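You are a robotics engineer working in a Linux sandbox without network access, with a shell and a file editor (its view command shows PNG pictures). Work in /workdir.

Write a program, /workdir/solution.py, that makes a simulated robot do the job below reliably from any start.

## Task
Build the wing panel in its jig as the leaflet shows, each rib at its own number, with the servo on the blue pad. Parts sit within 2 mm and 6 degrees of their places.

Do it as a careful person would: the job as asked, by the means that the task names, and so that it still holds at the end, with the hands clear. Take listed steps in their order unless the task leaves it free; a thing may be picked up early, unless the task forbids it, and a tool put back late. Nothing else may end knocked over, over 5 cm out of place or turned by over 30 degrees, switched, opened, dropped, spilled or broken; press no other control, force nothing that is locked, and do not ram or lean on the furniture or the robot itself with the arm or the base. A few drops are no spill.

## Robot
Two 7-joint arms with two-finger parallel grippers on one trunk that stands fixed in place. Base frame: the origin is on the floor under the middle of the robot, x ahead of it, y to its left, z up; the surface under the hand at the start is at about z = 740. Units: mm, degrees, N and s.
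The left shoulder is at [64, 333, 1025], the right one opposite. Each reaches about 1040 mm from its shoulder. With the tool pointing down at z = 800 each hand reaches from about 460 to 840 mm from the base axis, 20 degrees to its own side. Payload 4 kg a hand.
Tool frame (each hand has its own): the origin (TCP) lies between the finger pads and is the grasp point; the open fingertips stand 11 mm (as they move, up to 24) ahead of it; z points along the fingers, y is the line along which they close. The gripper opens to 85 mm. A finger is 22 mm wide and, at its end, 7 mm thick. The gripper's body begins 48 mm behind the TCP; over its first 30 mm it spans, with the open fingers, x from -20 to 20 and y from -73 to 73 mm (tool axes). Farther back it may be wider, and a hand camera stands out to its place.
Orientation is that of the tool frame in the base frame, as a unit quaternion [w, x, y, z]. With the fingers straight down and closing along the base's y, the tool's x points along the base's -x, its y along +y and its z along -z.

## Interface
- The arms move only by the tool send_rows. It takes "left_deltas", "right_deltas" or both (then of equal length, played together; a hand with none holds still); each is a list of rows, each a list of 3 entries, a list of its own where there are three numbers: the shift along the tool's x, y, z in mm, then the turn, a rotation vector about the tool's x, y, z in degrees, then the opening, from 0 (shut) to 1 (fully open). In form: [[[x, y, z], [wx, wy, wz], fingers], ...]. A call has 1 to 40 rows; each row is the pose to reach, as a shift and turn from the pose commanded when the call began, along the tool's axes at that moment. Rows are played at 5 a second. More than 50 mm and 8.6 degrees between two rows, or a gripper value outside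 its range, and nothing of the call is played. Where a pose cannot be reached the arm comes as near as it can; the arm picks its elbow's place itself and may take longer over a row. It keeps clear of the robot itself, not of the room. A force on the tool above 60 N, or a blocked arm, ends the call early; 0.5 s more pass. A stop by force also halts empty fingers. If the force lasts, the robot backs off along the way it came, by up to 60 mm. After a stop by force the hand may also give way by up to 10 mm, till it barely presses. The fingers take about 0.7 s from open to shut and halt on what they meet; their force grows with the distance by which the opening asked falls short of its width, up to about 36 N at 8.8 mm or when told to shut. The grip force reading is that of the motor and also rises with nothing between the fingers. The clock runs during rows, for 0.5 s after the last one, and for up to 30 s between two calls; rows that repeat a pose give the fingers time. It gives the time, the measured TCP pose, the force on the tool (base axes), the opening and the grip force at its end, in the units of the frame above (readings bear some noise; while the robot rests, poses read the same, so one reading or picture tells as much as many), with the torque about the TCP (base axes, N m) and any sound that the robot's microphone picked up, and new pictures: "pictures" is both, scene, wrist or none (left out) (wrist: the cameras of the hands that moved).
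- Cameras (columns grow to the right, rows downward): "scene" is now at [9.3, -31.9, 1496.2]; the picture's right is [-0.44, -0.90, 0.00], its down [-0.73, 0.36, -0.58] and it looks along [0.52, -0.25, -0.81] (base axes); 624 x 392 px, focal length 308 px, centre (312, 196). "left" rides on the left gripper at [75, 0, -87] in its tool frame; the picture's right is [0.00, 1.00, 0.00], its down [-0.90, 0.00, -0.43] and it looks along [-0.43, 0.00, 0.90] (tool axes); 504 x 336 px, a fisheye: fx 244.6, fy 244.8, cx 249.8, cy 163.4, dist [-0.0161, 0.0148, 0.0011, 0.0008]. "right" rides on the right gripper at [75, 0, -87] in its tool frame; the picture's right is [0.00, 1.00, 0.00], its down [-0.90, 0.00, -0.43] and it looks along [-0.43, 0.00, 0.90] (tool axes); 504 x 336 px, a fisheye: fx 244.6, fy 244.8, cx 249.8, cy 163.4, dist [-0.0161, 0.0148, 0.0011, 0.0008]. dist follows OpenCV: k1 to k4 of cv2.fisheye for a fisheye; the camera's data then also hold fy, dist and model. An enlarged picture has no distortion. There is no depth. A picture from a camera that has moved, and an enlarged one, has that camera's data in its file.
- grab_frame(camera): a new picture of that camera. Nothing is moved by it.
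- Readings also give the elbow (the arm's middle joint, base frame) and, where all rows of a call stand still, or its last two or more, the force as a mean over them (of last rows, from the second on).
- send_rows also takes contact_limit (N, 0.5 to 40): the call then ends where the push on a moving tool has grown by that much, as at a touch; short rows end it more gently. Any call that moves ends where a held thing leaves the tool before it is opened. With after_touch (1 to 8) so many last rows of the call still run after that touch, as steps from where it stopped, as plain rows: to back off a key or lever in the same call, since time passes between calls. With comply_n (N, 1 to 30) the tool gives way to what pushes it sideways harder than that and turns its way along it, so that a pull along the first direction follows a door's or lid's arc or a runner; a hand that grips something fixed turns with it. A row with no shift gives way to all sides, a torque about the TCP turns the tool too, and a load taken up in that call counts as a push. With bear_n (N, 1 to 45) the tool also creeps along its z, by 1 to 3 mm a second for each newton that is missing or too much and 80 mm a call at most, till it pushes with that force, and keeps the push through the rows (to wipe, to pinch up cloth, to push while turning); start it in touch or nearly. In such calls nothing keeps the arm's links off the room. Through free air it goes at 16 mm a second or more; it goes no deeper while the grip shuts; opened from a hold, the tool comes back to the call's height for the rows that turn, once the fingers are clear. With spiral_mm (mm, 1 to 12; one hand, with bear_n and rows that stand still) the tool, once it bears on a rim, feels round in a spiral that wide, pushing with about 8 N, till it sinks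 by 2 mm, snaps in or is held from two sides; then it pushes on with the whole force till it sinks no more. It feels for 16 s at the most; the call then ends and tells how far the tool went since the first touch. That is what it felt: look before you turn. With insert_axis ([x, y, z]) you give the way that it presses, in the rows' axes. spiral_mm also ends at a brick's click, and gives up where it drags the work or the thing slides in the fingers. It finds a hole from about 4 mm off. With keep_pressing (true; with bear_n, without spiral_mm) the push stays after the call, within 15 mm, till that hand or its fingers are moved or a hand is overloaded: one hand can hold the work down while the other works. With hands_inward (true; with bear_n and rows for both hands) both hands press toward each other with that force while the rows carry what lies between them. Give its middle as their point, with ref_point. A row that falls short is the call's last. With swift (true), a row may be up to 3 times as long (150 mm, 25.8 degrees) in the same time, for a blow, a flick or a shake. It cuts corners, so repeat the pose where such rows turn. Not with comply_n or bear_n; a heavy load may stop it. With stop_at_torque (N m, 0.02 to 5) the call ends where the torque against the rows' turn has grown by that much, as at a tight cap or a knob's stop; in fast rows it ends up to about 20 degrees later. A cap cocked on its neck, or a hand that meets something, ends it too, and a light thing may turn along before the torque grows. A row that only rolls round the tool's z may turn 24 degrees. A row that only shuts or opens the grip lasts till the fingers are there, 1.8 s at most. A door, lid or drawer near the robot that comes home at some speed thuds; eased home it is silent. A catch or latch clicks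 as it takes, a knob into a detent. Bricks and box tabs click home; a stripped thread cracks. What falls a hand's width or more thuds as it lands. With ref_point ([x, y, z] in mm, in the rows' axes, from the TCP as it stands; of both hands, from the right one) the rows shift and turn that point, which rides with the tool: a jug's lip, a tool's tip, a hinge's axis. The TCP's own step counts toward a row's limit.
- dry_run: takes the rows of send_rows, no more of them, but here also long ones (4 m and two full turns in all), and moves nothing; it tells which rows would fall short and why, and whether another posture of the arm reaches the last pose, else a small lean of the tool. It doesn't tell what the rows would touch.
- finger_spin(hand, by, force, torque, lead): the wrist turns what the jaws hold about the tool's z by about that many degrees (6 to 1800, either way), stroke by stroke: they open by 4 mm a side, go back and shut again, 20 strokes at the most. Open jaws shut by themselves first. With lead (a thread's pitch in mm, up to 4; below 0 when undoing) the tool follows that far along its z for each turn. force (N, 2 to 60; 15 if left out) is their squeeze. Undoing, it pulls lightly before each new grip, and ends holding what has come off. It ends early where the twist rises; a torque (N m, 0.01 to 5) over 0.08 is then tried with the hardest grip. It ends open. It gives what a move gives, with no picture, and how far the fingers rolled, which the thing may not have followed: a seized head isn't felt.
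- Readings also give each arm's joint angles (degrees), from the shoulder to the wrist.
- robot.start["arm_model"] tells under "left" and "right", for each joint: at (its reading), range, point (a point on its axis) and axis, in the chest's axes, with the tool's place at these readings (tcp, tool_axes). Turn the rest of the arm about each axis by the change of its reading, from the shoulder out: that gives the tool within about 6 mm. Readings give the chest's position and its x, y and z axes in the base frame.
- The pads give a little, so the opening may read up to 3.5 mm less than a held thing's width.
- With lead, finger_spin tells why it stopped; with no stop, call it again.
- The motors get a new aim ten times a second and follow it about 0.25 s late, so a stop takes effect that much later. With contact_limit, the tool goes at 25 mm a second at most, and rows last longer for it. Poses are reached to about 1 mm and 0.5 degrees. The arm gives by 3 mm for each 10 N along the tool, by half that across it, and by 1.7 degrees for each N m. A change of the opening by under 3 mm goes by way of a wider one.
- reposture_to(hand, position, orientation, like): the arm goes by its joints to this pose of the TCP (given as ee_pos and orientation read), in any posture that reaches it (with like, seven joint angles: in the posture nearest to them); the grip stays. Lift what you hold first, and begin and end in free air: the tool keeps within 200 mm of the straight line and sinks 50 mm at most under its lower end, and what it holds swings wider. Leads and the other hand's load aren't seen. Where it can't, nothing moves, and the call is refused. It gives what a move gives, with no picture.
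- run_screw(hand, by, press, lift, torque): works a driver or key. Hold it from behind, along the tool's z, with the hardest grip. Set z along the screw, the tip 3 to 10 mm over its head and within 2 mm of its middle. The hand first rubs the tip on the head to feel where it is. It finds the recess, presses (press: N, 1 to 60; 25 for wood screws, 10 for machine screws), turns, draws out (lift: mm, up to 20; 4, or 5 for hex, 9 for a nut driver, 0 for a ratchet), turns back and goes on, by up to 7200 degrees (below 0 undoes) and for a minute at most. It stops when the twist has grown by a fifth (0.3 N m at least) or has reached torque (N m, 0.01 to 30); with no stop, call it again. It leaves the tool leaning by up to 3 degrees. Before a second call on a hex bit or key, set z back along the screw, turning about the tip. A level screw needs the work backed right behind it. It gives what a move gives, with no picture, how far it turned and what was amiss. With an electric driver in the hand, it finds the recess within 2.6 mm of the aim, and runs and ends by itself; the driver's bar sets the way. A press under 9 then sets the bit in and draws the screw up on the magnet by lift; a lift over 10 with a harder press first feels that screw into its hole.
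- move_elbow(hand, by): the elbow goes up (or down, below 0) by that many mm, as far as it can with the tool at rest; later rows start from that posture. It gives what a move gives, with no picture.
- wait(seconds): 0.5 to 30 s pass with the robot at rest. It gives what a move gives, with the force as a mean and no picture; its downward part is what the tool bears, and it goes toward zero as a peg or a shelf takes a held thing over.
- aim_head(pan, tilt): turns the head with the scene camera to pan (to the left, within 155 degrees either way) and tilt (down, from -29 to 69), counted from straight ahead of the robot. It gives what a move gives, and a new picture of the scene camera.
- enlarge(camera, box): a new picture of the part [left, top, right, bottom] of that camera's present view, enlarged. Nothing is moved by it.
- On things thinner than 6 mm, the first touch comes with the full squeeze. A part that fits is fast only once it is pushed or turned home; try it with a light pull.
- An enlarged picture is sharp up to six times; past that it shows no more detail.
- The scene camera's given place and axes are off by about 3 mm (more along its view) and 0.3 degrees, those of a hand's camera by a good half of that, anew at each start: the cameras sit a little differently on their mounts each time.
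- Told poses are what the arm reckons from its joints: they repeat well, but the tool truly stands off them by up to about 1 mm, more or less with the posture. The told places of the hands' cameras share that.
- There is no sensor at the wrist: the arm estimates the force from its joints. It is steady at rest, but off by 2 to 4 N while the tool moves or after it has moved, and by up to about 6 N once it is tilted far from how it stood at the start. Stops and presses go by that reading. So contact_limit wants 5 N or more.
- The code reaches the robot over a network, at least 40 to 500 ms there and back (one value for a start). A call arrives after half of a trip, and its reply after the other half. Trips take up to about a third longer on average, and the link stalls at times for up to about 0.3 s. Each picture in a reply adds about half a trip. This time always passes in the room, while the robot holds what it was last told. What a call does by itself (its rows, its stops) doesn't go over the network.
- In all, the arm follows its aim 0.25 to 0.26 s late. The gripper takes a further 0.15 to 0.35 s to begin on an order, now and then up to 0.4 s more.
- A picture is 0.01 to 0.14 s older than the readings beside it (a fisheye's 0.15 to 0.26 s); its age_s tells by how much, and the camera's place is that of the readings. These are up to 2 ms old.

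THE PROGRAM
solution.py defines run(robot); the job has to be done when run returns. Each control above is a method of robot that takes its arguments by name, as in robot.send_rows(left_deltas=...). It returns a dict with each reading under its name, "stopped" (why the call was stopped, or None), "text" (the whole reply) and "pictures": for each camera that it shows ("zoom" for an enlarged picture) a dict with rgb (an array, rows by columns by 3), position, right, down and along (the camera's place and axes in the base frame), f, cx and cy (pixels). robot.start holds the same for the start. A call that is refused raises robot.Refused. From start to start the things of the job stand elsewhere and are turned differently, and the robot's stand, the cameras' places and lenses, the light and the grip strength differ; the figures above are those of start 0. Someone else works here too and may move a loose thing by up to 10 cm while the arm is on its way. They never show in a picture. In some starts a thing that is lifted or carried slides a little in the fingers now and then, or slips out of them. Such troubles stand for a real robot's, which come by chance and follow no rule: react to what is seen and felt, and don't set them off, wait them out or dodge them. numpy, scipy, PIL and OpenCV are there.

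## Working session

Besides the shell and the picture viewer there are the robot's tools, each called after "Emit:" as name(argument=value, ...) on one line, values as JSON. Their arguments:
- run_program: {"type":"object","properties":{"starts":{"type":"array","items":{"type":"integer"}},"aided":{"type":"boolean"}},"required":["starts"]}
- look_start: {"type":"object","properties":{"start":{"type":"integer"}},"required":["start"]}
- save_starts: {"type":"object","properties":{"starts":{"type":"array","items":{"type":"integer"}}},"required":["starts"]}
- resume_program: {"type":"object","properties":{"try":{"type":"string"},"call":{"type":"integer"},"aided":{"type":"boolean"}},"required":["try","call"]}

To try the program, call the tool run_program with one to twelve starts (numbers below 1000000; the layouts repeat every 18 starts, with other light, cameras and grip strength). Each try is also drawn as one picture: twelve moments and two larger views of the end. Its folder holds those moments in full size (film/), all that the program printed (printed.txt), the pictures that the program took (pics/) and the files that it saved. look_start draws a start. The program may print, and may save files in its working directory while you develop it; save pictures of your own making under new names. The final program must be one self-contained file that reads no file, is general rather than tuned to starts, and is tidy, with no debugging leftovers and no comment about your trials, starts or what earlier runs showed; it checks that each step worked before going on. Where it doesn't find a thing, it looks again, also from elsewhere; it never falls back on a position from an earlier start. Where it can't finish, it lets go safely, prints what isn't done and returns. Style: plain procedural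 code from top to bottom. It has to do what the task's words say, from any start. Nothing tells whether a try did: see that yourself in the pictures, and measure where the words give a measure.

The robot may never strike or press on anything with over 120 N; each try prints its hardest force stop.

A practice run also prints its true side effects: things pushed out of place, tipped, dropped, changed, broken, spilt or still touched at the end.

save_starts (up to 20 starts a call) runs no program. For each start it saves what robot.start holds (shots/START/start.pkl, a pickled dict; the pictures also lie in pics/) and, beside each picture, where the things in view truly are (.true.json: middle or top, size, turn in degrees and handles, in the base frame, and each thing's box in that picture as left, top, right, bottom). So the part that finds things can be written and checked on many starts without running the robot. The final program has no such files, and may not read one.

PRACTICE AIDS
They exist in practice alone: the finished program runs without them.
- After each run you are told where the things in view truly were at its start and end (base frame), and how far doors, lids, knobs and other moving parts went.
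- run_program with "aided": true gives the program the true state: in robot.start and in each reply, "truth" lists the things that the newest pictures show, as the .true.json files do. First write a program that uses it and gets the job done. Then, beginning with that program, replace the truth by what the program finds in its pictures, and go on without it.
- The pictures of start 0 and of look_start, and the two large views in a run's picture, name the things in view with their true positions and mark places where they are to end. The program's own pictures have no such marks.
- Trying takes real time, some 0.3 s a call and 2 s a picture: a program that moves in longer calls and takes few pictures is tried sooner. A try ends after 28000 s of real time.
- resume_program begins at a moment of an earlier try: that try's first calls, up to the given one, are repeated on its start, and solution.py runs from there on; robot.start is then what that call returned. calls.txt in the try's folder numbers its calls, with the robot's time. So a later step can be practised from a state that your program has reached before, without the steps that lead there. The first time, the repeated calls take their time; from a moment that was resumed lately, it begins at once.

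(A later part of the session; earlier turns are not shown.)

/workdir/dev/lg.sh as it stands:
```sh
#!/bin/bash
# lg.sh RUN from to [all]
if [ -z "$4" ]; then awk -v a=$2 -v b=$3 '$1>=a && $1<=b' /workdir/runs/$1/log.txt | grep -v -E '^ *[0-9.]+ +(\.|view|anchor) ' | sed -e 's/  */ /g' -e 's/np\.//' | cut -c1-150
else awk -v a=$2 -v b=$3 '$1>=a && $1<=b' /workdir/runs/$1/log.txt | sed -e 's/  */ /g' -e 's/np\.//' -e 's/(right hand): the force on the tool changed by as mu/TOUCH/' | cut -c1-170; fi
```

```bash
cd /workdir && cat src/g_search.py src/i_seat.py
```

```text
# ---------------------------------------------------------------- colours
# A tone is log(red / green), log(blue / green) and the log of the brightness, all three
# counted from the green mat. Each material has a line of tones between its shade and its light.

TONES = dict(mat=[(-0.05, -0.02, -0.6), (0.07, 0.02, 0.4)],
             grey=[(0.37, 0.13, 0.35), (0.39, 0.11, 1.3)],
             walnut=[(0.72, -0.35, -0.8), (0.58, 0.02, 0.4)],
             red=[(1.3, -0.15, -0.6), (1.0, 0.04, 0.45)],
             balsa=[(0.5, -0.2, 0.3), (0.45, -0.03, 1.1)],
             ply=[(0.6, -0.02, 0.25), (0.61, -0.27, -0.55), (0.52, -0.18, 0.3), (0.5, -0.14, 0.9)],
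             spruce=[(0.57, -0.45, 0.2), (0.52, -0.28, 0.95)],
             carbon=[(0.34, 0.15, -0.9), (0.35, 0.15, 0.1)],
             teal=[(-0.1, 0.48, -0.6), (-0.29, 0.66, -0.15), (-0.28, 0.62, 0.55), (-0.15, 0.42, 0.8)])
TONE_SPREAD = dict(red=(0.17, 0.1, 0.2), teal=(0.06, 0.08, 0.25), walnut=(0.07, 0.1, 0.2), mat=(0.09, 0.06, 0.2))


def tones(view):
    if 'tones' not in view:
        red, green, blue = np.moveaxis(np.log(cv2.GaussianBlur(view['image'], (0, 0), 0.6) + 4), -1, 0)
        tone = np.stack([red - green, blue - green, (red + green + blue) / 3], -1)
        mat = tone[(tone[..., 0] < -0.18) & (tone[..., 1] < -0.1) & (tone[..., 2] > 3.3)]
        view['tones'] = tone - np.median(mat, 0) if len(mat) > 1500 else None
    return view['tones']


def tone_distance(tone, colour):
    scale = np.array(TONE_SPREAD.get(colour, (0.055, 0.07, 0.2)))
    line = np.array(TONES[colour]) / scale
    distances = []
    for start, way in zip(line, np.diff(line, axis=0)):
        offsets = tone / scale - start
        distances.append(length(offsets - np.clip(offsets @ way / (way @ way), 0, 1)[..., None] * way))
    return np.min(distances, 0)


def looks_like(tone, colour):
    distance = tone_distance(tone, colour)
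    return (distance < 2.6) & (distance < tone_distance(tone, 'mat')) & (distance < tone_distance(tone, 'grey'))


def colour_share(part, pose, views, others):
    """How much of the part's middle, where it shows, has the part's colour."""
    points, found = apply(pose, part['core']), []
    for view in views:
        pixels = project(view, points)
        shown = in_picture(view, pixels) & ~hidden(view['pose'][:3, 3], points, view['hands'] + others, 0.5)
        if tones(view) is not None:
            found += list(looks_like(sample(tones(view), pixels[shown]), part['colour']))
    return np.mean(found) if found else 0.6


def lengthwise(cell, part, pose, views):
    """The pose of a plain strip, slid along itself to where its colour ends in the views.
    If an end is seen enlarged, its edges have the last word."""
    in_holders = part['kind'] == 'edge' and length(pose[:3, 3] - nearest_goal(cell, part, pose)[:3, 3]) < 30
    if part['kind'] not in ('top', 'edge') or in_holders:
        return pose
    others, steps = placed(cell, [part]), np.linspace(-50, 25, 376)
    inner = steps < -25.1
    slides, sharp = steps[~inner], []
    score = -(slides / 15) ** 2
    for view, end in product(views, (-1, 1)):
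        eye = view['pose'][:3, 3]
        sight = (end * SPAN / 2, 0, 0) - apply(inverse(pose), eye)
        overhang = max(0, end * sight[0]) / np.max(np.abs(sight[1:]) * 2 / part['size'][1:])
        points = apply(pose, np.outer(end * (SPAN / 2 + overhang + steps), (1, 0, 0)))
        pixels = project(view, points)
        shown = in_picture(view, pixels) & ~hidden(eye, points, others + view['hands'], 0.5)
        if np.sum(shown & inner) > 25 and abs(sight[0]) < 0.85 * length(sight):
            red, green, blue = np.log(sample(view['image'], pixels) + 15).T
            tone = np.c_[red - green, blue - green, 0.35 * green]
            unlike = np.sum((tone - np.median(tone[shown & inner], 0)) ** 2, 1)
            sharpness = min(4, length(pixels[-1] - pixels[0]) / np.ptp(steps))
            score += 0.2 * sharpness ** 2 * np.cumsum(shown * (0.5 - unlike / (unlike + 0.15 ** 2)))[~inner][::end]
            sharp += [view] * int(sharpness > 2.2 and shown[np.abs(steps) < 3].all())
    weights = np.exp(3 * (score - score.max()))
    slide = weights @ slides / weights.sum()
    if not sharp:
        return pose @ shift(slide * (abs(slide) > 5), 0, 0)
    fits = [fit(part, pose @ shift(step, 0, 0), spread((2.5, 0.1, 0.1), 0.02, pose), sharp, others)
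            for step in {0, slide * (abs(slide) > 2.5)}]
    return max(fits, key=lambda found: found['count'] * (found['share'] - 0.5))['pose']


# ---------------------------------------------------------------- searching

def blind_spots(view, things):
    """The pixels that show one of the things."""
    mask = np.zeros(view['image'].shape[:2], np.uint8)
    for thing in things:
        for solid in thing.get('masks', thing['solids']):
            size = solid['high'] - solid['low']
            axis = np.argmax(size)
            count = int(size[axis] / 25) + 1
            steps = (CORNERS + np.arange(count)[:, None, None] * np.eye(3)[axis]) / np.insert([1, 1], axis, count)
            pieces = apply(thing['pose'] @ solid['pose'], solid['low'] + steps * size)
            ahead = ((pieces - view['pose'][:3, 3]) @ view['pose'][:3, 2]).min(1) > 0
            for piece in project(view, pieces[ahead]):
                cv2.fillConvexPoly(mask, cv2.convexHull(piece.astype(np.int32)), 1)
    return cv2.dilate(mask, np.ones((5, 5), np.uint8))


def coloured_points(cell, part, views, middle):
    """Points around middle (jig axes) that show the part's colour from several sides
    and belong to nothing known."""
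    steps = np.arange(-260, 260, 2.0)
    points = np.stack(np.meshgrid(middle[0] + steps, middle[1] + steps, np.arange(TABLE + 2, 48, 2.5)), -1).reshape(-1, 3)
    points = points[(points[:, 2] > ground_height(points) + 1) & (ground_height(points) > -100) & (points[:, 0] < 340)]
    points = apply(cell['jig']['pose'], points[box_distances(*KEEP_OUT, points).min(0) > 0])
    votes = np.zeros((len(points), 2))
    for view in views[::-1]:
        if tones(view) is None or view['dist'] is None:
            continue
        seeing = blind_spots(view, placed(cell, [part]) + view['hands']) == 0
        like = (looks_like(tones(view), part['colour']) & (seeing | (part['colour'] == 'teal'))).astype(np.float32)
        pixels = project(view, points)
        shown = in_picture(view, pixels) & (length(points - view['pose'][:3, 3]) < 450)
        found = sample(np.dstack([cv2.dilate(like, np.ones((2, 2))), seeing]).astype(np.float32), pixels + 0.5)
        votes += shown[:, None] * np.c_[found[:, 0] > 0.4, (found[:, 0] <= 0.4) & (found[:, 1] > 0.9)]
        keep = votes[:, 1] <= 1 + votes[:, 0] / 2
        points, votes = points[keep], votes[keep]
    off_pad = cKDTree(core_of(cell['jig'])).query(points)[0] > 6
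    return points[off_pad & (votes[:, 0] >= 2) & (votes[:, 0] >= 3 * votes[:, 1])]


def line_guesses(part, points):
    """Poses that lay the part's length along rows of the points, the fullest row first."""
    span, radius = part['size'][0], max(3.0, part['size'][1:].max() / 3)
    points = points[RANDOM.permutation(len(points))[:4000]]
    guesses = []
    for _ in range(3):
        if len(points) < 15:
            break
        first, second = points[RANDOM.integers(len(points), size=(2, 20000))]
        gaps = length(second - first)
        pairs = np.nonzero((gaps > 0.3 * span) & (gaps < span) & (np.abs(second - first)[:, 2] < 0.5 * gaps))[0]
        best, row = 0, None
        for pair in pairs[:700]:
            offsets = points - (first[pair] + second[pair]) / 2
            along = offsets @ unit(second[pair] - first[pair])
            near = (np.sum(offsets ** 2, 1) - along ** 2 < radius ** 2) & (np.abs(along) < span - gaps[pair] / 2)
            score = len(np.unique(along[near] // 8)) * 8 / span + 0.05 * np.log(near.sum())
            if score > best:
                best, row = score, near
        if best < 0.55:
            break
        middle = points[row].mean(0)
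        way = np.linalg.svd(points[row] - middle, full_matrices=False)[2][0]
        ends = np.percentile((points[row] - middle) @ way, [1, 99])
        slack = max(0, span - np.ptp(ends)) / 2
        for slide in (-slack, 0, slack) if slack > 12 else [0]:
            guesses.append(line_pose(middle + (ends.mean() + slide) * way, way))
        offsets = (points - middle - np.outer((points - middle) @ way, way)) * (1, 1, 0.3)
        points = points[(length(offsets) > 1.5 * radius) | (np.abs((points - middle) @ way) > span / 2 + 10)]
    return guesses


def blob_guesses(points):
    """An upright pose at the thickest cluster of the points."""
    points = points[RANDOM.permutation(len(points))[:1500]]
    if len(points) < 20:
        return []
    near = length(points[:, None] - points) < 16
    return [shift(points[near[np.argmax(near.sum(1))]].mean(0) - 2 * UP)]


def attitudes(part, pose):
    """The ways in which the part may lie along the line of a pose."""
    if part['kind'] == 'servo':
        leans = [np.eye(4)] + [yaw(way) @ pitch(tilt) @ yaw(-way) for tilt in (32, 64) for way in range(0, 360, 60)]
        return [shift(pose[:3, 3]) @ lean @ yaw(angle) for lean in leans for angle in range(0, 180, 30)]
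    ends = END_FOR_END if part['kind'] in ('rib', 'edge') else END_FOR_END[:1]
    angles = dict(top=(0, 45), edge=(0, 90, 180, 270)).get(part['kind'], (0, 45, 90, 180, 270, 315))
    return [level_line(pose) @ end @ roll(angle) for end in ends for angle in angles]


def resting(cell, part, pose):
    """The pose near this one in which the part would lie still on the ground or on the rests."""
    jig = cell['jig']
    local = inverse(jig['pose']) @ pose
    heading, face = shift(local[:3, 3]) @ yaw(bearing(local[:3, 0])), roll(90 * np.round(roll_of(local) / 90))
    points, slopes = apply(heading @ face, part['edges'][:, 0]), np.linspace(-0.2, 0.2, 401)
    lifts = np.max(ground_height(points, jig['floors']) - points[:, 2] - slopes[:, None] * part['edges'][:, 0, 0], 1)
    best = np.argmin(lifts)
    return jig['pose'] @ raised(heading, lifts[best]) @ pitch(-np.degrees(np.arctan(slopes[best]))) @ face


def match(cell, part, guess, views, shifts, rolling=12.0):
    """Fit the part to the views. The score favours a part that lies still and upright where no other one is."""
    others, rest = placed(cell, [part]), resting(cell, part, guess)
    shifts = (0.2, *shifts[1:]) if part['kind'] == 'top' else shifts
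    tipping, turning = np.degrees(np.array(shifts[:0:-1]) / max(part['size'][0] / 2, 25))
    taken = cKDTree(np.concatenate([core_of(other) for other in others]))
    starts = [(guess, spread(shifts, (rolling, tipping, turning), level_line(guess)))]
    if 1 < apart(part, guess, rest) < 3 * shifts[2] + 2:
        starts.append((rest, spread((*shifts[:2], 0.3), (1, 0.15, turning), level_line(rest))))
    fits = [fit(part, start, doubt, views, others) for start, doubt in starts]
    for found in fits:
        rest = resting(cell, part, found['pose'])
        still = apart(part, found['pose'], rest) < 2.6
        points = apply(inverse(cell['jig']['pose']) @ found['pose'], part['handle'])
        sunk = max(0, np.max(ground_height(points) - points[:, 2]) - 2.5)
        upright = max((found['pose'] @ alike)[2, 2] for alike in part['alike'])
        toppled = (1 - upright) * (0.05 if part['kind'] == 'edge' else 0.02)
        found['share'] -= max(0, np.mean(taken.query(core_of(part, found['pose']))[0] < 3.3) - 0.3)
        found['colour'] = colour_share(part, found['pose'], views, others)
        score = found['share'] * min(1, found['count'] / 40) - 0.05 * (not still) - 0.03 * sunk - toppled
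        found.update(part=part, pose=rest if still else found['pose'],
                     score=score * (0.6 + 0.4 * min(1, found['colour'] / 0.6)))
    return max(fits, key=lambda found: found['score'])


def best_match(cell, candidates, views, shifts):
    return max((match(cell, part, guess, views, shifts) for part, guess in candidates),
               key=lambda found: found['score'], default=dict(score=0.0))


def identify(cell, parts, pose, views):
    """Which of the parts lies along the pose, where along it and which side up."""
    found = best_match(cell, [(part, guess) for part in parts for guess in attitudes(part, pose)], views, (5, 5, 5))
    reach = int(found['part']['size'][0] / 34)
    slides = [(found['part'], found['pose'] @ shift(12 * step, 0, 0)) for step in range(-reach, reach + 1)]
    pose = best_match(cell, slides, views, (5, 1.5, 1.5))['pose']
    for _ in range(3):
        pose = lengthwise(cell, found['part'], pose, views)
    return best_match(cell, [(part, guess) for part in parts for guess in attitudes(part, pose)], views, (3, 2, 2))


def close_views(cell, part, pose):
    """Views and enlargements of the part from both sides."""
    along, views = pose[:3, 0], []
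    across = unit(np.cross(along, UP))
    reach, long = min(part['size'][0] / 2, 85) + 12, part['size'][0] == SPAN
    for side in (-1, 1):
        middle = pose[:3, 3] + 112 * long * side * along
        slant = side * (0.5 * across - 0.3 * long * along)
        for view in look(cell, (middle + pose[:3, 3]) / 2, slant[:2], along, 200):
            views += [view, zoom(cell, 'right', view, [middle - reach * along, middle + reach * along])]
    return views


def forget(part):
    if part['pose'] is not None:
        part.update(last=part['pose'], pose=None)


def confirm(cell, part, views, doubt=2.0, needed=0.66):
    """Refine the pose of a part where the views show it; forget it where they show that it has gone."""
    found = match(cell, part, part['pose'], views, (doubt, doubt, doubt), 3.0) if views else dict(count=0)
    if found['count'] < 40:
        return False
    forget(part)
    if found['colour'] > 0.1 and found['share'] + min(found['colour'], 0.4) / 2 > needed:
        part['pose'] = lengthwise(cell, part, found['pose'], views)
    return part['pose'] is not None


def look_round(cell, middle):
    """Views of a place (jig axes) from four sides; parts that have gone from there are forgotten.
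    A part that was seen home from close by stays so unless these views clearly show otherwise,
    and so does a comb under ribs that are home."""
    target, views = apply(cell['jig']['pose'], [*middle, -10]), []
    for slant in ((0.45, 0), (0, 0.45), (-0.35, 0), (0, -0.45)):
        views += look(cell, target, slant, distance=250)
    for part in placed(cell)[1:]:
        before, home = part['pose'], seated(cell, part)
        pinned = part['kind'] == 'comb' and any(seated(cell, rib) for rib in cell['parts'] if rib['kind'] == 'rib')
        if length(before[:2, 3] - target[:2]) < 170 and not (home and pinned):
            confirm(cell, part, views, 1.2, 0.55 if home else 0.66)
            if home and seated(cell, part, slack=1.0):
                part['pose'] = before
    return views


def promise(part, found):
    """How much a rough match is worth a close look: less far from where the part was, and where it was sought before."""
    middle = found['pose'][:3, 3]
    visits = sum(length(middle - place) < 40 for place in part['sought'])
    return found['score'] - length(middle - part['last'][:3, 3]) / 2000 - 0.15 * visits


def search_at(cell, part, middle, views):
    """Whether the part shows around a place. Other lost parts that turn up are noted too."""
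    best = dict(score=0.0)
    for _ in range(4):
        points = coloured_points(cell, part, views, middle)
        guesses = blob_guesses(points) if part['kind'] == 'servo' else line_guesses(part, points)
        near = [view for view in views if view['dist'] is not None][-5:]
        roughs = [match(cell, part, pose, near, (4, 3, 4)) for guess in guesses for pose in attitudes(part, guess)[::2]]
        rough = max((found for found in roughs if found['score'] > 0.25), key=partial(promise, part), default=None)
        if rough is None:
            break
        part['sought'].append(rough['pose'][:3, 3])
        close = close_views(cell, part, rough['pose'])
        if not close:
            continue
        views += close
        lost = [other for other in cell['parts'] if other['pose'] is None and other['colour'] == part['colour']]
        found = identify(cell, lost, rough['pose'], close + near[-2:])
        if found['score'] > 0.58:
            found['part']['pose'] = found['pose']
        if part['pose'] is not None:
            return True
        if found['part'] is part and found['score'] > best['score']:
            best = found
    if best['score'] > 0.47:
        part['pose'] = best['pose']
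    return part['pose'] is not None


def search(cell, part):
    """Look for a lost part, first around where it was last and then all over the bench."""
    last = np.clip(apply(inverse(cell['jig']['pose']), part['last'][:3, 3])[:2], (-120, -520), (110, 340))
    places = [(20, y) for y in (-700, -500, -300, -100, 100, 320)] + [(-120, y) for y in (-350, -100, 150)]
    views = []
    for middle in [last] + sorted(places, key=lambda place: length(place - last)):
        views += look_round(cell, middle)
        if search_at(cell, part, middle, views):
            return True
    return False

# ---------------------------------------------------------------- setting a part in the jig

ENTRY = dict(comb=7.0, edge=6.0, rib=13.0, servo=19.0, top=5.5)
RETRIES = [(0, 0), (0, 0), (0.35, 0.4), (-0.35, -0.4), (0.35, -0.5), (-0.35, 0.5)]


def nearest_goal(cell, part, pose):
    goals = [cell['jig']['pose'] @ part['place'] @ alike for alike in part['alike']]
    return min(goals, key=lambda goal: length(turn_of(inverse(goal) @ pose)))


def heights(cell, part, pose):
    """How far the points along the middle of the part are above their seat."""
    return (core_of(part, pose) - core_of(part, nearest_goal(cell, part, pose)))[:, 2]


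def seated(cell, part, slack=0.0):
    pose = part['pose']
    if pose is None:
        return False
    goal = nearest_goal(cell, part, pose)
    askew = part['size'][0] < SPAN and length(turn_of(inverse(goal) @ pose)) > 5 + 3 * slack
    return (length(pose[:3, 3] - goal[:3, 3]) < 1.6 + slack and apart(part, pose, goal) < 3 + slack
            and heights(cell, part, pose).max() < 1.6 + slack and not askew)


def watch(cell, part):
    """Bring the left hand's camera to where it sees the part's place from the side."""
    jig = cell['jig']['pose']
    x, y, _ = part['place'][:3, 3]
    if part['size'][0] == SPAN:
        sides = (max(x - 190, -150), x - 125, min(x + 130, 145), x - 60)
        poses = [jig @ camera_at([side, 270, 210], -90, 50) for side in sides]
    else:
        poses = [jig @ camera_at([30, max(250, y + 260), 200], -90, 65)]
    move(cell, 'left', next((pose for pose in poses if reachable(cell, 'left', pose)), poses[-1]), opening=85)
    view = snap(cell, 'left')
    found = fit_jig(cell, view, spread(3, 0.4))
    if found['share'] > 0.45:
        correction, tool = jig @ inverse(found['pose']), tool_pose(cell, 'left')
        cell['left']['mount'] = inverse(tool) @ correction @ tool @ cell['left']['mount']
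        view['pose'] = correction @ view['pose']
    cell['watch'] = view


def both_views(cell, part, pose):
    """The right hand's view, and the left hand's enlargements of the part and of a strip's near end."""
    points, views = apply(pose, part['edges'][:, 0]), [snap(cell, 'right')]
    margins = np.array([(0, 0, 8), (0, 0, -35), (12, 12, 0), (-12, -12, 0)])[:, None]
    views.append(zoom(cell, 'left', cell['watch'], (points + margins).reshape(-1, 3)))
    if part['size'][0] == SPAN:
        end = np.sign(pose[1, 0]) * np.array([[SPAN / 2 - 45, 0, 0], [SPAN / 2 + 25, 0, 0]])
        views.append(zoom(cell, 'left', cell['watch'], apply(pose, end)))
    return [anchor(cell, view) for view in views]


def measure_in_right(cell, part, unsure):
    """Refine the grip of the right hand; gives the pose of the part."""
    check_hold(cell, part)
    tool = tool_pose(cell, 'right')
    part['grip'] = measure_held(cell, part, tool, part['grip'], both_views(cell, part, part['last']), unsure)
    return tool @ part['grip']


def lower(cell, part, goal):
    """Line the held part up above its seat and let it down till it bears; whether it is home.
    A rib keeps a little behind its place until its nose has passed the leading edge.
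    The front stringer is not pressed, since the ribs would tip about the dark comb."""
    along, entry = cell['jig']['pose'][:3, 0] * (part['kind'] == 'rib'), ENTRY[part['kind']]
    deepest = -0.5 if part['name'] == 'front stringer' else -6.0
    for _ in range(3):
        haul(cell, part, shift(0.5 * along) @ raised(goal, entry + 3), step=10)
        before = part['grip']
        measure_in_right(cell, part, 0.8)
        if apart(part, part['grip'], before) < 0.6:
            break
    path = [shift(np.interp(z, (6.5, 8.5), (-0.15, 0.5)) * along + z * UP) @ goal @ inverse(part['grip'])
            for z in np.linspace(entry + 1.5, deepest, int((entry - deepest) / 1.4) + 2)]
    follow(cell, 'right', path, contact_limit=10)
    above = heights(cell, part, measure_in_right(cell, part, 1.0))
    return above.min() < 0.9 and above.max() < 2.4


def bring_in_servo(cell, part, goal):
    """Take the servo from the front to above the pad with its tray across two ribs, which would catch it."""
    jig = cell['jig']['pose']
    across = min((goal @ yaw(angle) for angle in (90, -90)),
                 key=lambda pose: abs(twist(cell, 'right', pose @ inverse(part['grip']))))
    if apply(inverse(jig), cell['right']['aim'][:3, 3])[0] < -70:
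        carry(cell, part, shift(-140 * jig[:3, 0]) @ across)
        haul(cell, part, aloft(cell, part, across))


def seat(cell, part):
    """Carry the held part to its place, set it in and let go; whether the grip allowed that."""
    obstacles, width = obstacle_points(placed(cell, [part])), finger_gap(cell, 'right')
    cost, goal = goal_for(cell, part, part['grip'], width, obstacles)
    if cost == UNFIT:
        return False
    if part['kind'] == 'servo':
        bring_in_servo(cell, part, goal)
    carry(cell, part, raised(goal, ENTRY[part['kind']] + 8))
    watch(cell, part)
    measure_in_right(cell, part, 2.0)
    for x, y in RETRIES:
        if seat_cost(cell, part, goal, part['grip'], width - 2, obstacles) == UNFIT:
            return False
        if lower(cell, part, shift(cell['jig']['pose'][:3, :3] @ (x, y, 0)) @ goal):
            break
        haul(cell, part, raised(part['last'], ENTRY[part['kind']]), step=5)
    else:
        raise Setback('it does not go in')
    part.update(pose=tool_pose(cell, 'right') @ part['grip'], grip=None)
    let_go(cell, 'right', width + 4.5, back=50)
    confirm(cell, part, both_views(cell, part, part['pose']), 1.0)
    return True
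```

```bash
cd /workdir && cat src/h_grasp.py src/k_run.py
```

```text
# ---------------------------------------------------------------- choosing a grip
# A grip is the pose of the part in the axes of the tool that holds it.

UNFIT = 15.0


def held_at(grip):
    """How far along the part from its middle the pads are."""
    return apply(inverse(grip), [0, 0, 20])[0]


def seat_cost(cell, part, goal, grip, width, obstacles):
    """How awkward it is for the right hand to set the part down at the goal with this grip."""
    tool = goal @ inverse(grip)
    if (abs(held_at(grip)) > 0.3 * part['size'][0] + 5 or tool[2, 2] > -0.75 or abs(tool[2, 1]) > 0.15
            or not all(reachable(cell, 'right', raised(tool, z)) for z in (0, 35))):
        return UNFIT
    room = min(clearance(cell, tool, width + 3, obstacles))
    return abs(wrap(bearing(tool[:3, 0]) - 60)) / 150 + max(0, 2 - room) if room > 0.3 else UNFIT


def goal_for(cell, part, grip, width, obstacles):
    """The cost and the pose of the best way to set the part in its place with this grip."""
    goals = [cell['jig']['pose'] @ part['place'] @ alike for alike in part['alike']]
    return min(((seat_cost(cell, part, goal, grip, width, obstacles), goal) for goal in goals), key=lambda way: way[0])


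def grasp_options(part):
    """Ways to take the part from above, the plainest first."""
    half, bulk = part['size'][0] / 2, part['size'][1:].max()
    best_spot = 68 - half if part['kind'] == 'rib' else 0
    spots = best_spot + np.arange(-20, 21) * (5.0 if part['kind'] == 'rib' else 9.5)
    spots = [0.0] if part['kind'] == 'servo' else spots[np.abs(spots) < half]
    bites = {part['bite'], 4.5 if part['kind'] in ('rib', 'comb') else part['bite']}
    options = []
    for quarter in (0, 90, 180, 270):
        slope = wrap(roll_of(part['pose']) + quarter)
        for lean in {0, round(slope / 2), round(slope)}:
            slack = slope - lean
            if abs(lean) < 48 and abs(slack) < (46 if part['kind'] == 'top' else 28):
                cost = abs(lean) / 10 + abs(slack) * bulk / 150
                options += [(cost + abs(spot - best_spot) / 30 + abs(tilt) / 9 + (part['bite'] - bite) / 2,
                             quarter, slack, spot, heading, tilt, bite)
                            for spot in spots for heading in (0, 180) for bite in bites
                            for tilt in (-30, -20, -10, 0, 8, 16, 24, 34, 46)]
    return sorted(options)


def grasp_poses(part, quarter, slack, spot, heading, tilt, bite):
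    """The tool's pose, the part's pose once the pads have squared it up, the room that it
    takes between them and how much of its lower side they cover."""
    near = part['handle'][np.abs(part['handle'][:, 0] - spot) < 11]
    seen, squared = apply(roll(slack - quarter), near), apply(roll(-quarter), near)
    middle, span = (seen.min(0) + seen.max(0)) / 2, np.ptp(seen[:, 1])
    depth = max(seen[:, 2].min() - (2.5 if part['kind'] == 'edge' else 1.0), seen[:, 2].max() - bite)
    shoulder = min(seen[side * (seen[:, 1] - middle[1]) > span / 2 - 1.5, 2].max() for side in (-1, 1))
    width, frame = np.ptp(squared[:, 1]), part['pose'] @ roll(quarter - slack)
    tool = frame @ shift(spot, middle[1], depth) @ pointing(heading, tilt) @ shift(0, 0, -fingertip(width))
    held = frame @ shift((middle - (squared.min(0) + squared.max(0)) / 2) * (0, 1, 1)) @ roll(-quarter)
    return dict(tool=tool, held=held, width=width, span=span,
                bite=shoulder - depth + 11 * abs(np.sin(np.radians(tilt))))


def plan_grasp(cell, part, more=()):
    """The best way for the right hand to take the part; None if there is no room for the fingers."""
    others = obstacle_points(placed(cell, [part]))
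    around = np.concatenate([others, obstacle_points([part, *more])])
    around = around[length(around - part['pose'][:3, 3]) < part['size'][0] / 2 + 220]
    best = None
    for cost, *option in grasp_options(part):
        if best is not None and cost >= best['cost']:
            break
        grasp = grasp_poses(part, *option)
        if grasp['tool'][2, 2] > -0.6 or not all(
                reachable(cell, 'right', grasp['tool'] @ shift(0, 0, z)) for z in (0, -45)):
            continue
        floor = clearance(cell, grasp['tool'], grasp['width'], around[:0])[1]
        lift = max(0, -floor)
        tool, bite = raised(grasp['tool'], lift), grasp['bite'] - lift
        if bite < 1.7:
            continue
        room, opening = max((min(3.5, clearance(cell, tool, grasp['span'] + spare, around)[0]) + spare / 100,
                             grasp['span'] + spare) for spare in (12, 8, 4.5))
        if room < 0.8:
            continue
        grip = inverse(tool) @ grasp['held']
        cost += max(0, 3 - room) + max(0, 3.5 - bite) + max(0, lift - 3) / 2 + abs(twist(cell, 'right', tool)) / 150
        cost += goal_for(cell, part, grip, grasp['width'], others)[0]
        cost += 6 * sum(length(tried[:3, 3] - tool[:3, 3]) + length(turn_of(inverse(tried) @ tool)) < 18
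                        for tried in part['tried'])
        if best is None or cost < best['cost']:
            best = dict(grasp, cost=cost, tool=tool, grip=grip, bite=bite, opening=opening, grounded=floor < 0.8)
    return best


# ---------------------------------------------------------------- taking and carrying

def holding(cell, hand):
    return cell[hand]['opening'] == 0 and finger_gap(cell, hand) > 1.2


def let_go(cell, hand, opening, back=45.0):
    set_fingers(cell, hand, opening)
    move(cell, hand, cell[hand]['aim'] @ shift(0, 0, -back), step=15)


def take(cell, hand, grasp):
    """Go in along the fingers from the pose before the grasp and shut them; gives the grip."""
    tool, grounded = grasp['tool'], grasp['grounded']
    move(cell, hand, tool @ shift(0, 0, -24), step=15)
    stopped = creep(cell, hand, raised(tool, -4 * grounded), limit=6 if grounded else 8)
    sunk = (inverse(tool) @ tool_pose(cell, hand))[2, 3]
    if stopped and -sunk > max(3, grasp['bite'] - 5):
        let_go(cell, hand, grasp['opening'])
        raise Setback('the fingers met something')
    if stopped and grounded:
        move(cell, hand, raised(cell[hand]['aim'], -1.2))
    set_fingers(cell, hand, 0)
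    if not max(1.2, grasp['width'] - 3.8) < finger_gap(cell, hand) < grasp['width'] + 1.8:
        let_go(cell, hand, grasp['opening'])
        raise Setback('the fingers missed it')
    return grasp['grip'] if grounded and sunk > -3 else shift(0, 0, -sunk) @ grasp['grip']


def pick(cell, part, grasp):
    """Look at the part once more from just above it, and take it with the right hand."""
    part['tried'].append(grasp['tool'])
    if not travel(cell, grasp['tool'] @ shift(0, 0, -45), grasp['opening']):
        raise Setback('the hand did not get there')
    turns = np.degrees(2 / part['size'][0])
    found = fit(part, part['pose'], spread((1, 1.5, 0.7), (1, turns / 2, 2 * turns), level_line(part['pose'])),
                [snap(cell, 'right')], placed(cell, [part]))
    error = inverse(grasp['tool']) @ found['pose'] @ inverse(part['pose']) @ grasp['tool']
    forget(part)
    if found['count'] > 12 and found['share'] < 0.4:
        raise Setback('it has moved')
    part['grip'] = take(cell, 'right', dict(grasp, tool=grasp['tool'] @ shift(0, error[1, 3], 0)))


def check_hold(cell, part):
    part['last'] = tool_pose(cell, 'right') @ part['grip']
    if not holding(cell, 'right'):
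        part['grip'] = None
        raise Setback('it slipped out of the fingers')


def haul(cell, part, pose, step=35.0):
    """Move the held part to a pose."""
    stopped = move(cell, 'right', pose @ inverse(part['grip']), step=step, load=part['grip'][:3, 3])
    check_hold(cell, part)
    if stopped:
        raise Setback('it did not get through')


def aloft(cell, part, pose):
    """The pose, raised if need be so that the part passes over everything."""
    top = obstacle_points(placed(cell, [part]))[:, 2].max()
    return raised(pose, max(0, top + 12 - apply(pose, part['edges'][:, 0])[:, 2].min()))


def carry(cell, part, pose):
    """Lift the held part, draw it away from the leaflet and take it to above the pose."""
    now = aloft(cell, part, cell['right']['aim'] @ part['grip'])
    haul(cell, part, now, step=12)
    beyond = apply(inverse(cell['jig']['pose']), now[:3, 3])[0] + part['size'][0] / 2 - 205
    if beyond > 0:
        haul(cell, part, shift(-beyond * cell['jig']['pose'][:3, 0]) @ now)
    haul(cell, part, aloft(cell, part, pose))


def measure_held(cell, part, tool, grip, views, unsure):
    """The grip of a tool on the part, refined from views."""
    pose = tool @ grip
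    axes = np.c_[pose[:3, 0], tool[:3, 1], np.cross(pose[:3, 0], tool[:3, 1])]
    sliding = unsure * dict(top=0.1, comb=2, edge=2).get(part['kind'], 1)
    tipping = np.degrees(3 * unsure / part['size'][0])
    for scale in (1, 9):
        doubt = scale * spread((sliding, 0.7, unsure), (0.6, tipping, 0.35), axes)
        found = fit(part, pose, doubt, views, placed(cell, [part]), pivot=apply(tool, [0, 0, 18]), tries=150)
        if found['count'] < 25:
            return grip
        if found['share'] > 0.5:
            return inverse(tool) @ lengthwise(cell, part, found['pose'], views)
    raise Setback('it does not show in the fingers')


# ---------------------------------------------------------------- gripping anew

def level_quarter(line, grip):
    """The quarter turns of a part about the line that bring the tool holding it nearest to upright."""
    return min((0, 90, 180, 270), key=lambda angle: (line @ roll(angle) @ inverse(grip))[2, 2])


def spare_places(cell, part):
    """Poses where the held part can be laid: on free rests, the widest first, or on free and level ground."""
    jig, face = cell['jig']['pose'], roll(level_quarter(np.eye(4), part['grip']))
    now, width = inverse(jig) @ part['last'], np.ptp(apply(face, part['handle'])[:, 1])
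    taken = cKDTree(apply(inverse(jig), obstacle_points(placed(cell, [part])))[:, :2])
    for host, end in product(sorted(cell['parts'], key=lambda host: -host['size'][1]), END_FOR_END):
        suits = host['size'][0] == part['size'][0] and host['size'][1] > width - 0.1 and part['kind'] != 'servo'
        if suits and all(gap_between(part, jig @ host['rack'], other) > 14 for other in placed(cell, [part])[1:]):
            yield resting(cell, part, jig @ host['rack'] @ end @ face)
    spots = [(np.hypot(x - now[0, 3], y - now[1, 3]) + abs(wrap(angle - bearing(now[:3, 0]))) + abs(y) / 3, x, y, angle)
             for x in range(-120, 130, 20) for y in range(-700, 420, 12) for angle in (0, 90, 180, 270)]
    for _, x, y, angle in sorted(spots):
        pose = shift(x, y, 0) @ yaw(angle) @ face
        points = apply(pose, part['edges'][::3, 0])
        ground = ground_height(np.concatenate([points + (8, 8, 0), points - (8, 8, 0)]))
        if (np.ptp(ground) == 0 and ground[0] in (MAT, TABLE) and points[:, 0].max() < 215
                and taken.query(points[:, :2])[0].min() > 22):
            yield jig @ raised(pose, ground[0] - points[:, 2].min())


def put_aside(cell, part, wanted=None):
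    """Lay the held part down where it is easy to take again, and well away from a wanted one."""
    check_hold(cell, part)
    obstacles, opening = obstacle_points(placed(cell, [part])), finger_gap(cell, 'right') + 8
    for pose in spare_places(cell, part):
        tool = pose @ inverse(part['grip'])
        if (all(reachable(cell, 'right', raised(tool, z)) for z in (0, 70))
                and clearance(cell, tool, opening, obstacles)[0] > 2
                and (wanted is None or wanted['pose'] is None or gap_between(part, pose, wanted) > 50)):
            carry(cell, part, pose)
            haul(cell, part, raised(pose, 14), step=15)
            creep(cell, 'right', raised(tool, -6), limit=6)
            part.update(pose=pose, grip=None)
            let_go(cell, 'right', opening)
            return
    raise Setback('there is no room to lay it down')


def lay_down(cell, hand):
    """Let whatever the hand holds down till it touches, and release it there."""
    creep(cell, hand, raised(cell[hand]['aim'], BENCH + 15 - cell[hand]['aim'][2, 3]), limit=6)
    let_go(cell, hand, finger_gap(cell, hand) + 10)


def plan_turnover(cell, part):
    """Where the right hand offers the part, by how much it lies over there, and how the
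    left hand holds one end of it."""
    half = part['size'][0] / 2
    for end in sorted((-1, 1), key=lambda end: end * held_at(part['grip'])):
        stub = part['handle'][end * part['handle'][:, 0] > half - 18]
        tips = np.r_[end * (half - 18), (stub.min(0) + stub.max(0))[1:] / 2]
        hold = shift(tips) @ yaw(90 - 90 * end) @ pitch(-90) @ shift(0, 0, -fingertip(5))
        for x, y in ((20, 215), (20, 130), (-40, 215), (80, 130), (20, 300), (20, 40)):
            line = cell['jig']['pose'] @ shift(x, y, 0) @ yaw(90 * end) @ pitch(-30 * end)
            quarter = level_quarter(line, part['grip'])
            offered = raised(aloft(cell, part, line @ roll(quarter)), 25)
            poses = dict(right=offered @ inverse(part['grip']), left=offered @ hold @ yaw(end * quarter))
            if half - end * held_at(part['grip']) > 50 and all(
                    reachable(cell, hand, pose @ shift(0, 0, z)) for hand, pose in poses.items() for z in (0, -50)):
                return offered, end * quarter, hold, np.ptp(stub[:, 1])
    raise Setback('the left hand cannot reach it')


def turn_over(cell, part):
    """Pass a part that lies on its side or back to the left hand, which rolls it upright,
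    and take it again."""
    offered, angle, hold, width = plan_turnover(cell, part)
    carry(cell, part, offered)
    move(cell, 'left', offered @ hold @ yaw(angle) @ shift(0, 0, -50), opening=width + 26)
    views = [snap(cell, 'left'), snap(cell, 'right')]
    part['grip'] = measure_held(cell, part, tool_pose(cell, 'right'), part['grip'], views, 2.0)
    joint = cell['reply']['left_joint angles'][6]
    first, last = min(((last - angle + whole, last) for last in (0, 180, -180) for whole in (0, 360, -360)),
                      key=lambda rolls: np.abs(np.add(rolls, joint)).max() + abs(rolls[1]) / 20)
    roll_hand(cell, 'left', first)
    check_hold(cell, part)
    hold = hold @ yaw(last)
    grip = take(cell, 'left', dict(tool=part['last'] @ hold, grip=inverse(hold), width=width,
                                   bite=0, opening=width + 26, grounded=False))
    part['grip'] = None
    let_go(cell, 'right', finger_gap(cell, 'right') + 14, back=60)
    roll_hand(cell, 'left', last - first)
    for _ in range(3):
        tool, views = tool_pose(cell, 'left'), [snap(cell, 'left'), snap(cell, 'right')]
        if not holding(cell, 'left'):
            raise Setback('it slipped out of the left hand')
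        part['pose'] = tool @ measure_held(cell, part, tool, grip, views, 2.0)
        grasp = plan_grasp(cell, part, [dict(body('hand', gripper(tool, width + 20)['solids']), pose=tool)])
        if grasp is None:
            break
        try:
            pick(cell, part, grasp)
        except Setback:
            continue
        let_go(cell, 'left', width + 20, back=60)
        park_left(cell)
        return
    raise Setback('the right hand could not take it back')

# ---------------------------------------------------------------- what is in the way

def lies_on(other, part):
    offsets = core_of(other)[:, None] - core_of(part)
    crossing = length(offsets[..., :2]) < 4
    return crossing.any() and offsets[crossing][:, 2].mean() > 1.5


def uppermost(cell, part):
    """The part itself if it can be lifted, or else the top one of those that lie on it."""
    for _ in cell['parts']:
        part = next((other for other in placed(cell, [part])[:0:-1] if lies_on(other, part)), part)
    return part


def intruder(cell, part):
    """A later part that lies across this one's place."""
    later = cell['parts'][[other is part for other in cell['parts']].index(True) + 1:]
    goal = cell['jig']['pose'] @ part['place']
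    return next((other for other in later if other['pose'] is not None and gap_between(part, goal, other) < 4), None)


def neighbour(cell, part):
    """The nearest part that could be in the way of the fingers."""
    gaps = [(gap_between(part, part['pose'], other) + 15 * seated(cell, other), other)
            for other in placed(cell, [part])[1:]]
    return min(gaps + [(40, None)], key=lambda pair: pair[0])[1]


def drag(cell, part):
    """Draw a part that lies flat into the open, with the shut fingertips pressed on it; whether it was tried."""
    pose, obstacles = part['pose'], obstacle_points(placed(cell, [part]))
    own, core = apply(pose, part['handle']), core_of(part)
    tall = cKDTree(obstacles[obstacles[:, 2] > own[:, 2].min() + 1, :2])
    middle = own[length(own - pose[:3, 3]) < 40]
    gaps = tall.query(own[:, :2])[0].min(), tall.query(middle[:, :2])[0].min()
    options = []
    for angle in range(0, 360, 30):
        for way in np.outer(np.arange(3, 70, 3), yaw(bearing(pose[:3, 0]) + angle)[:3, 0]):
            if tall.query((own + way)[:, :2])[0].min() < min(gaps[0] - 1, 3):
                break
            options.append((min(tall.query((middle + way)[:, :2])[0].min(), 18) - length(way) / 15, way))
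    gain, way = max(options, key=lambda option: option[0], default=(0, None))
    if np.ptp(own[:, 2]) > 10 or gain < gaps[1] + 3:
        return False
    tip = np.r_[core[:, :2].mean(0), middle[:, 2].max()]
    tools = [shift(tip + side * unit(way) + fingertip(0) * UP) @ pointing(bearing(pose[:3, 0]) + angle)
             for side in (0, 4) for angle in (0, 90, 180, 270)]
    rooms = [min(clearance(cell, shift(t * way) @ tool, 0, obstacles)[0] for t in (0, 0.5, 1))
             * reachable(cell, 'right', tool) for tool in tools]
    tool = tools[np.argmax(np.minimum(rooms, 3))]
    if max(rooms) < 0.5 or not travel(cell, raised(tool, 24), 0):
        return False
    creep(cell, 'right', raised(tool, -6), limit=6)
    follow(cell, 'right', waypoints(cell, 'right', shift(way) @ cell['right']['aim'], 3.5), bear_n=7)
    move(cell, 'right', raised(cell['right']['aim'], 40), step=15)
    part['pose'] = shift(way) @ pose
    return True


# ---------------------------------------------------------------- the job

TRIES = 10


def make_cell(robot):
    parts = make_parts()
    cell = dict(robot=robot, reply=robot.start, jig=make_jig(parts), parts=parts)
    for hand in ('left', 'right'):
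        shoulder = np.add(robot.start['arm_model'][hand]['point'][1], robot.start['chest position'])
        cell[hand] = dict(aim=told_pose(robot.start, hand), opening=85.0, shoulder=shoulder, mount=np.eye(4))
    return cell


def survey(cell):
    """See which parts are on their rests; the others count as lost."""
    jig, views = cell['jig']['pose'], []
    for x, y, slant in ((10, 320, (0, 0.4)), (10, 320, (0, -0.3)), (20, -320, (0, 0.3)), (20, -320, (0, -0.4))):
        views += look(cell, apply(jig, [x, y, 0]), slant, jig[:3, 0])
    for part in cell['parts']:
        part['last'] = part['pose'] = jig @ part['rack']
    for part in cell['parts']:
        if (part['kind'] == 'servo' or not confirm(cell, part, views, 1.0)
                or length(part['pose'][:3, 3] - part['last'][:3, 3]) > 3.5):
            part['pose'] = None


def inspect(cell):
    """Look the jig and the wing over; what has shifted is measured anew or counts as lost."""
    jig, before = cell['jig'], cell['jig']['pose']
    travel(cell, before @ camera_at([70, 0, 250], 0, 12), 85)
    found = fit(jig, before, spread((5, 5, 0.5), (0.1, 0.1, 1)), [snap(cell, 'right')], placed(cell)[1:])
    if found['share'] > 0.5:
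        jig['pose'] = found['pose']
    else:
        find_jig(cell)
    moved = inverse(before) @ jig['pose']
    moved = shift(*moved[:2, 3], 0) @ yaw(bearing(moved[:3, 0]))
    jig['pose'] = before @ moved if length(moved[:2, 3]) + 4 * length(turn_of(moved)) > 3 else before
    for part in placed(cell)[1:]:
        part['pose'] = jig['pose'] @ inverse(before) @ part['pose']
    look_round(cell, (30, 0))


def locate(cell, part):
    """Make sure that the part is still where it was, and measure it from two sides.
    Its height is only right if both views are anchored to the jig, or neither."""
    pose = part['pose']
    across = unit(np.cross(pose[:3, 0], UP))[:2]
    views = [view for side in (-0.35, 0.35) for view in look(cell, pose[:3, 3], side * across, pose[:3, 0], 190)]
    if not all('plain' in view for view in views):
        views = [view.get('plain', view) for view in views]
    if not confirm(cell, part, views):
        forget(part)
        raise Setback('it has moved')
    part['sought'].clear()


def fetch(cell, part):
    """Take the part, or else move what has to be moved before it; gives the one that is now held, if any."""
    first = uppermost(cell, intruder(cell, part) or part)
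    for _ in range(2):
        if first is not part:
            locate(cell, first)
        grasp = plan_grasp(cell, first)
        if grasp is not None:
            pick(cell, first, grasp)
            return first
        if drag(cell, first):
            return None
        first = uppermost(cell, neighbour(cell, first) or first)
    forget(part)
    raise Setback('there is no room for the fingers')


def advance(cell, part):
    """Set the part in its place, or else do what has to come before that."""
    park_left(cell)
    locate(cell, part)
    held = None if seated(cell, part) else fetch(cell, part)
    if held is part and min((part['grip'] @ alike)[2, 2] for alike in part['alike']) > -0.5:
        turn_over(cell, part)
    if held is not None and not (held is part and seat(cell, part)):
        park_left(cell)
        put_aside(cell, held, part)


def free_hands(cell):
    """Lay down whatever the hands still hold."""
    if holding(cell, 'left'):
        lay_down(cell, 'left')
    park_left(cell)
    for part in cell['parts']:
        if part['grip'] is not None:
            try:
                put_aside(cell, part)
            except Setback:
                part['grip'] = None
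    if holding(cell, 'right'):
        lay_down(cell, 'right')


def build(cell):
    """Find what is lost and work on the first part that is not in its place, until a last
    look shows them all there or the tries are used up."""
    tries, searches, setbacks, troubled, inspected = Counter(), Counter(), 0, False, False
    while setbacks < 3 * TRIES:
        lost = next((part for part in cell['parts'] if part['pose'] is None and searches[part['name']] < TRIES), None)
        part = next((part for part in cell['parts'] if not seated(cell, part)), None)
        try:
            if troubled or (part is None and not inspected):
                troubled, inspected = False, True
                free_hands(cell)
                inspect(cell)
            elif lost is not None:
                searches[lost['name']] += 1 if search(cell, lost) else TRIES / 2
            elif part is None or part['pose'] is None or tries[part['name']] == TRIES:
                return
            else:
                tries[part['name']] += 1
                inspected = False
                advance(cell, part)
        except (Setback, cell['robot'].Refused) as trouble:
            print(f"{part['name'] if part else 'last look'}: {trouble}")
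            setbacks, troubled = setbacks + 1, True


def run(robot):
    cell = make_cell(robot)
    try:
        park_left(cell)
        if find_jig(cell) and calibrate(cell):
            survey(cell)
            build(cell)
            free_hands(cell)
            travel(cell, cell['jig']['pose'] @ shift(0, -150, 220) @ pointing(0), 85)
        else:
            print('The jig was not found.')
    except robot.Refused as refusal:
        print(refusal)
    missing = [part['name'] for part in cell['parts'] if not seated(cell, part)]
    print('Not done, out of place: ' + ', '.join(missing) if missing else 'The wing panel is built.')
```

```bash
cd /workdir && dev/lg.sh 019_start0 225 300 | head -50; echo ======; dev/lg.sh 019_start3 240 345 | head -50; cat dev/tip2.py
```

```text
 238.2 confirm rib 1 True 0.82/1.00 209 [ 18.6 207.1 -16.5] y1.0 p-0.0 r90 
 238.2 grasp rib 1 ('cost 20.7 open 12.0 w 7.5', True, array([83. , -1.6, -6.8]), 'h1 s0')
 238.2 would be True
 253.3 DRAG rib 1 True [ 46.9 224.1 -16.5] y1.0 p-0.0 r90
 253.3 ===== rib 1
 274.3 confirm rib 1 False 0.17/0.01 239 None 
 274.3 SETBACK in locate it has moved
 274.3 INSPECT
 297.6 INSPECTED unseated ['rib 1', 'rib 2', 'rib 3'] lost ['rib 1']
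 297.6 jig now [ 519.78 -279.63 766.88] [-0.04 0.02 -0.11]
 297.6 SEARCH rib 1 [ 46.9 224.1 -16.5] y1.0 p-0.0 r90
======
 244.8 confirm rib 1 True 0.83/0.83 232 [ 39.3 234.2 -15.1] y1.0 p0.1 r-90 
 253.3 confirm rib 8 True 0.70/0.99 178 [-81.3 244.1 0.5] y-0.1 p-0.0 r0 
 253.3 grasp rib 8 ('cost 0.6 open 15.0 w 3.0', False, array([ 4., 0., -1.]), 'h0 s0')
 282.3 PUTASIDE rib 8 [-100. 8. -7.5] y-90.0 p-0.0 r0
 282.3 ===== rib 1
 293.1 confirm rib 1 True 0.82/0.81 239 [ 39.3 234.2 -14.9] y1.1 p0.1 r-90 
 293.1 grasp rib 1 ('cost 15.5 open 33.0 w 21.0', True, array([-27. , 3.4, -0. ]), 'h1 s0')
 293.1 would be True
 293.1 DRAG rib 1 False [ 39.3 234.2 -14.9] y1.1 p0.1 r-90
 307.6 confirm rib 3 True 0.74/1.00 208 [101.7 264.3 0.5] y-0.0 p-0.0 r0 
 307.6 grasp rib 3 ('cost 0.5 open 15.0 w 3.0', False, array([-11., -0., -1.]), 'h0 s0')
 337.4 PUTASIDE rib 3 [ 20. -472. -16.5] y0.0 p-0.0 r0
 337.4 ===== rib 1
# ---- development: force the drag
_PLAN.clear(); _PLAN.update({'0': {'rib 1': (20, 216, 24, 0, -50), 'stop': 'rib 2'}, '3': {'rib 1': (40, 220, 24, 0, 50), 'stop': 'rib 2'}})
_pg = plan_grasp; _once = []
def plan_grasp(cell, part, more=()):
    if part['name'] == 'rib 1' and abs(part['pose'][2, 2]) < 0.3 and not _once:
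        _once.append(1); log('would be', _pg(cell, part, more) is not None); return None
    return _pg(cell, part, more)
_build0 = build
def build(cell):
    cell['parts'] = cell['parts'][4:] + cell['parts'][:4]
    _build0(cell)
```

```bash
cd /workdir && dev/lg.sh 019_start0 297 380 | head -30; dev/lg.sh 019_start0 238 254 all | head -30
```

```text
 297.6 INSPECTED unseated ['rib 1', 'rib 2', 'rib 3'] lost ['rib 1']
 297.6 jig now [ 519.78 -279.63 766.88] [-0.04 0.02 -0.11]
 297.6 SEARCH rib 1 [ 46.9 224.1 -16.5] y1.0 p-0.0 r90
 321.7 confirm rib 2 True 0.73/0.99 296 [101.7 384. 0.5] y-0.2 p-0.0 r-0 
 321.7 confirm rib 3 True 0.76/1.00 403 [101.8 264.4 0.5] y-0.0 p-0.0 r-0 
 321.7 confirm rib 4 True 0.75/1.00 358 [101.6 344.1 0.5] y0.0 p-0.0 r-0 
 321.7 confirm rib 6 True 0.76/0.97 310 [-81.5 284.3 0.5] y-0.0 p-0.0 r0 
 321.7 confirm rib 8 True 0.74/0.96 283 [-81.5 244.5 0.5] y0.0 p0.0 r-0 
 321.7 confirm rib 9 True 0.71/0.96 242 [-81.7 324.1 0.5] y0.0 p-0.0 r0 
 340.0 identify [ 19.1 207.6 -16.5] y1.2 p-0.0 r90 -> rib 1 0.83 0.85/1.00 [ 19.1 207.3 -16.5] y1.2 p-0.0 r90
 340.0 SEARCHED rib 1 True [ 19.1 207.3 -16.5] y1.2 p-0.0 r90
 340.0 ===== rib 1
 361.5 confirm rib 1 True 0.82/1.00 214 [ 19.1 207.4 -16.5] y1.1 p-0.0 r90 
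 361.5 grasp rib 1 ('cost 20.2 open 12.0 w 7.5', True, array([83. , -1.6, -6.8]), 'h1 s0')
 379.9 TURN rib 1
 238.2 . r 3 [ 18.7 189.1 77.7] h90 s0 res [ 0.2 -0.3 0.1 0.2 -0.1 -0.1] F [-0.3, -0.3, 0.8] gap 85.2 
 238.2 view 29 right 
 238.2 confirm rib 1 True 0.82/1.00 209 [ 18.6 207.1 -16.5] y1.0 p-0.0 r90 
 238.2 grasp rib 1 ('cost 20.7 open 12.0 w 7.5', True, array([83. , -1.6, -6.8]), 'h1 s0')
 238.2 would be True
 241.1 . r 3 [ 18.7 189. 95.1] h90 s0 res [ 0.2 -0. -0.1 0.2 -0.1 -0.1] F [0.2, -1.1, 0.2] gap 85.2 
 243.1 . r 3 [ 7. 209. 95.1] h91 s0 res [-0.1 -0.4 -0.1 -0.3 -0.2 0. ] F [-2.2, 0.2, 2.0] gap 0.0 
 244.8 . r 4 [ 7. 209. 33.] h91 s0 res [-0.6 -0.2 -0.2 -0. 0.2 0. ] F [-0.8, 0.1, 2.5] gap 0.0 
 248.5 . r 15 [ 7. 209. 3.] h91 s0 res [-0.4 0.4 6.2 -0. 0.2 0. ] F [-2.3, 0.3, 2.0] gap 0.0 row 14 TOUCH
 251.4 . r 10 [ 34.9 226.4 9.3] h91 s0 res [ 0.2 -0.8 -0.1 -0.1 0.1 -0.1] F [-2.7, -2.6, 6.3] gap 0.0 
 253.3 . r 5 [ 34.9 226.2 49.3] h91 s0 res [ 0. -0.5 -2.4 0. -0. 0. ] F [-0.7, 1.9, 3.2] gap 0.0 
 253.3 DRAG rib 1 True [ 46.9 224.1 -16.5] y1.0 p-0.0 r90
 253.3 ===== rib 1
```

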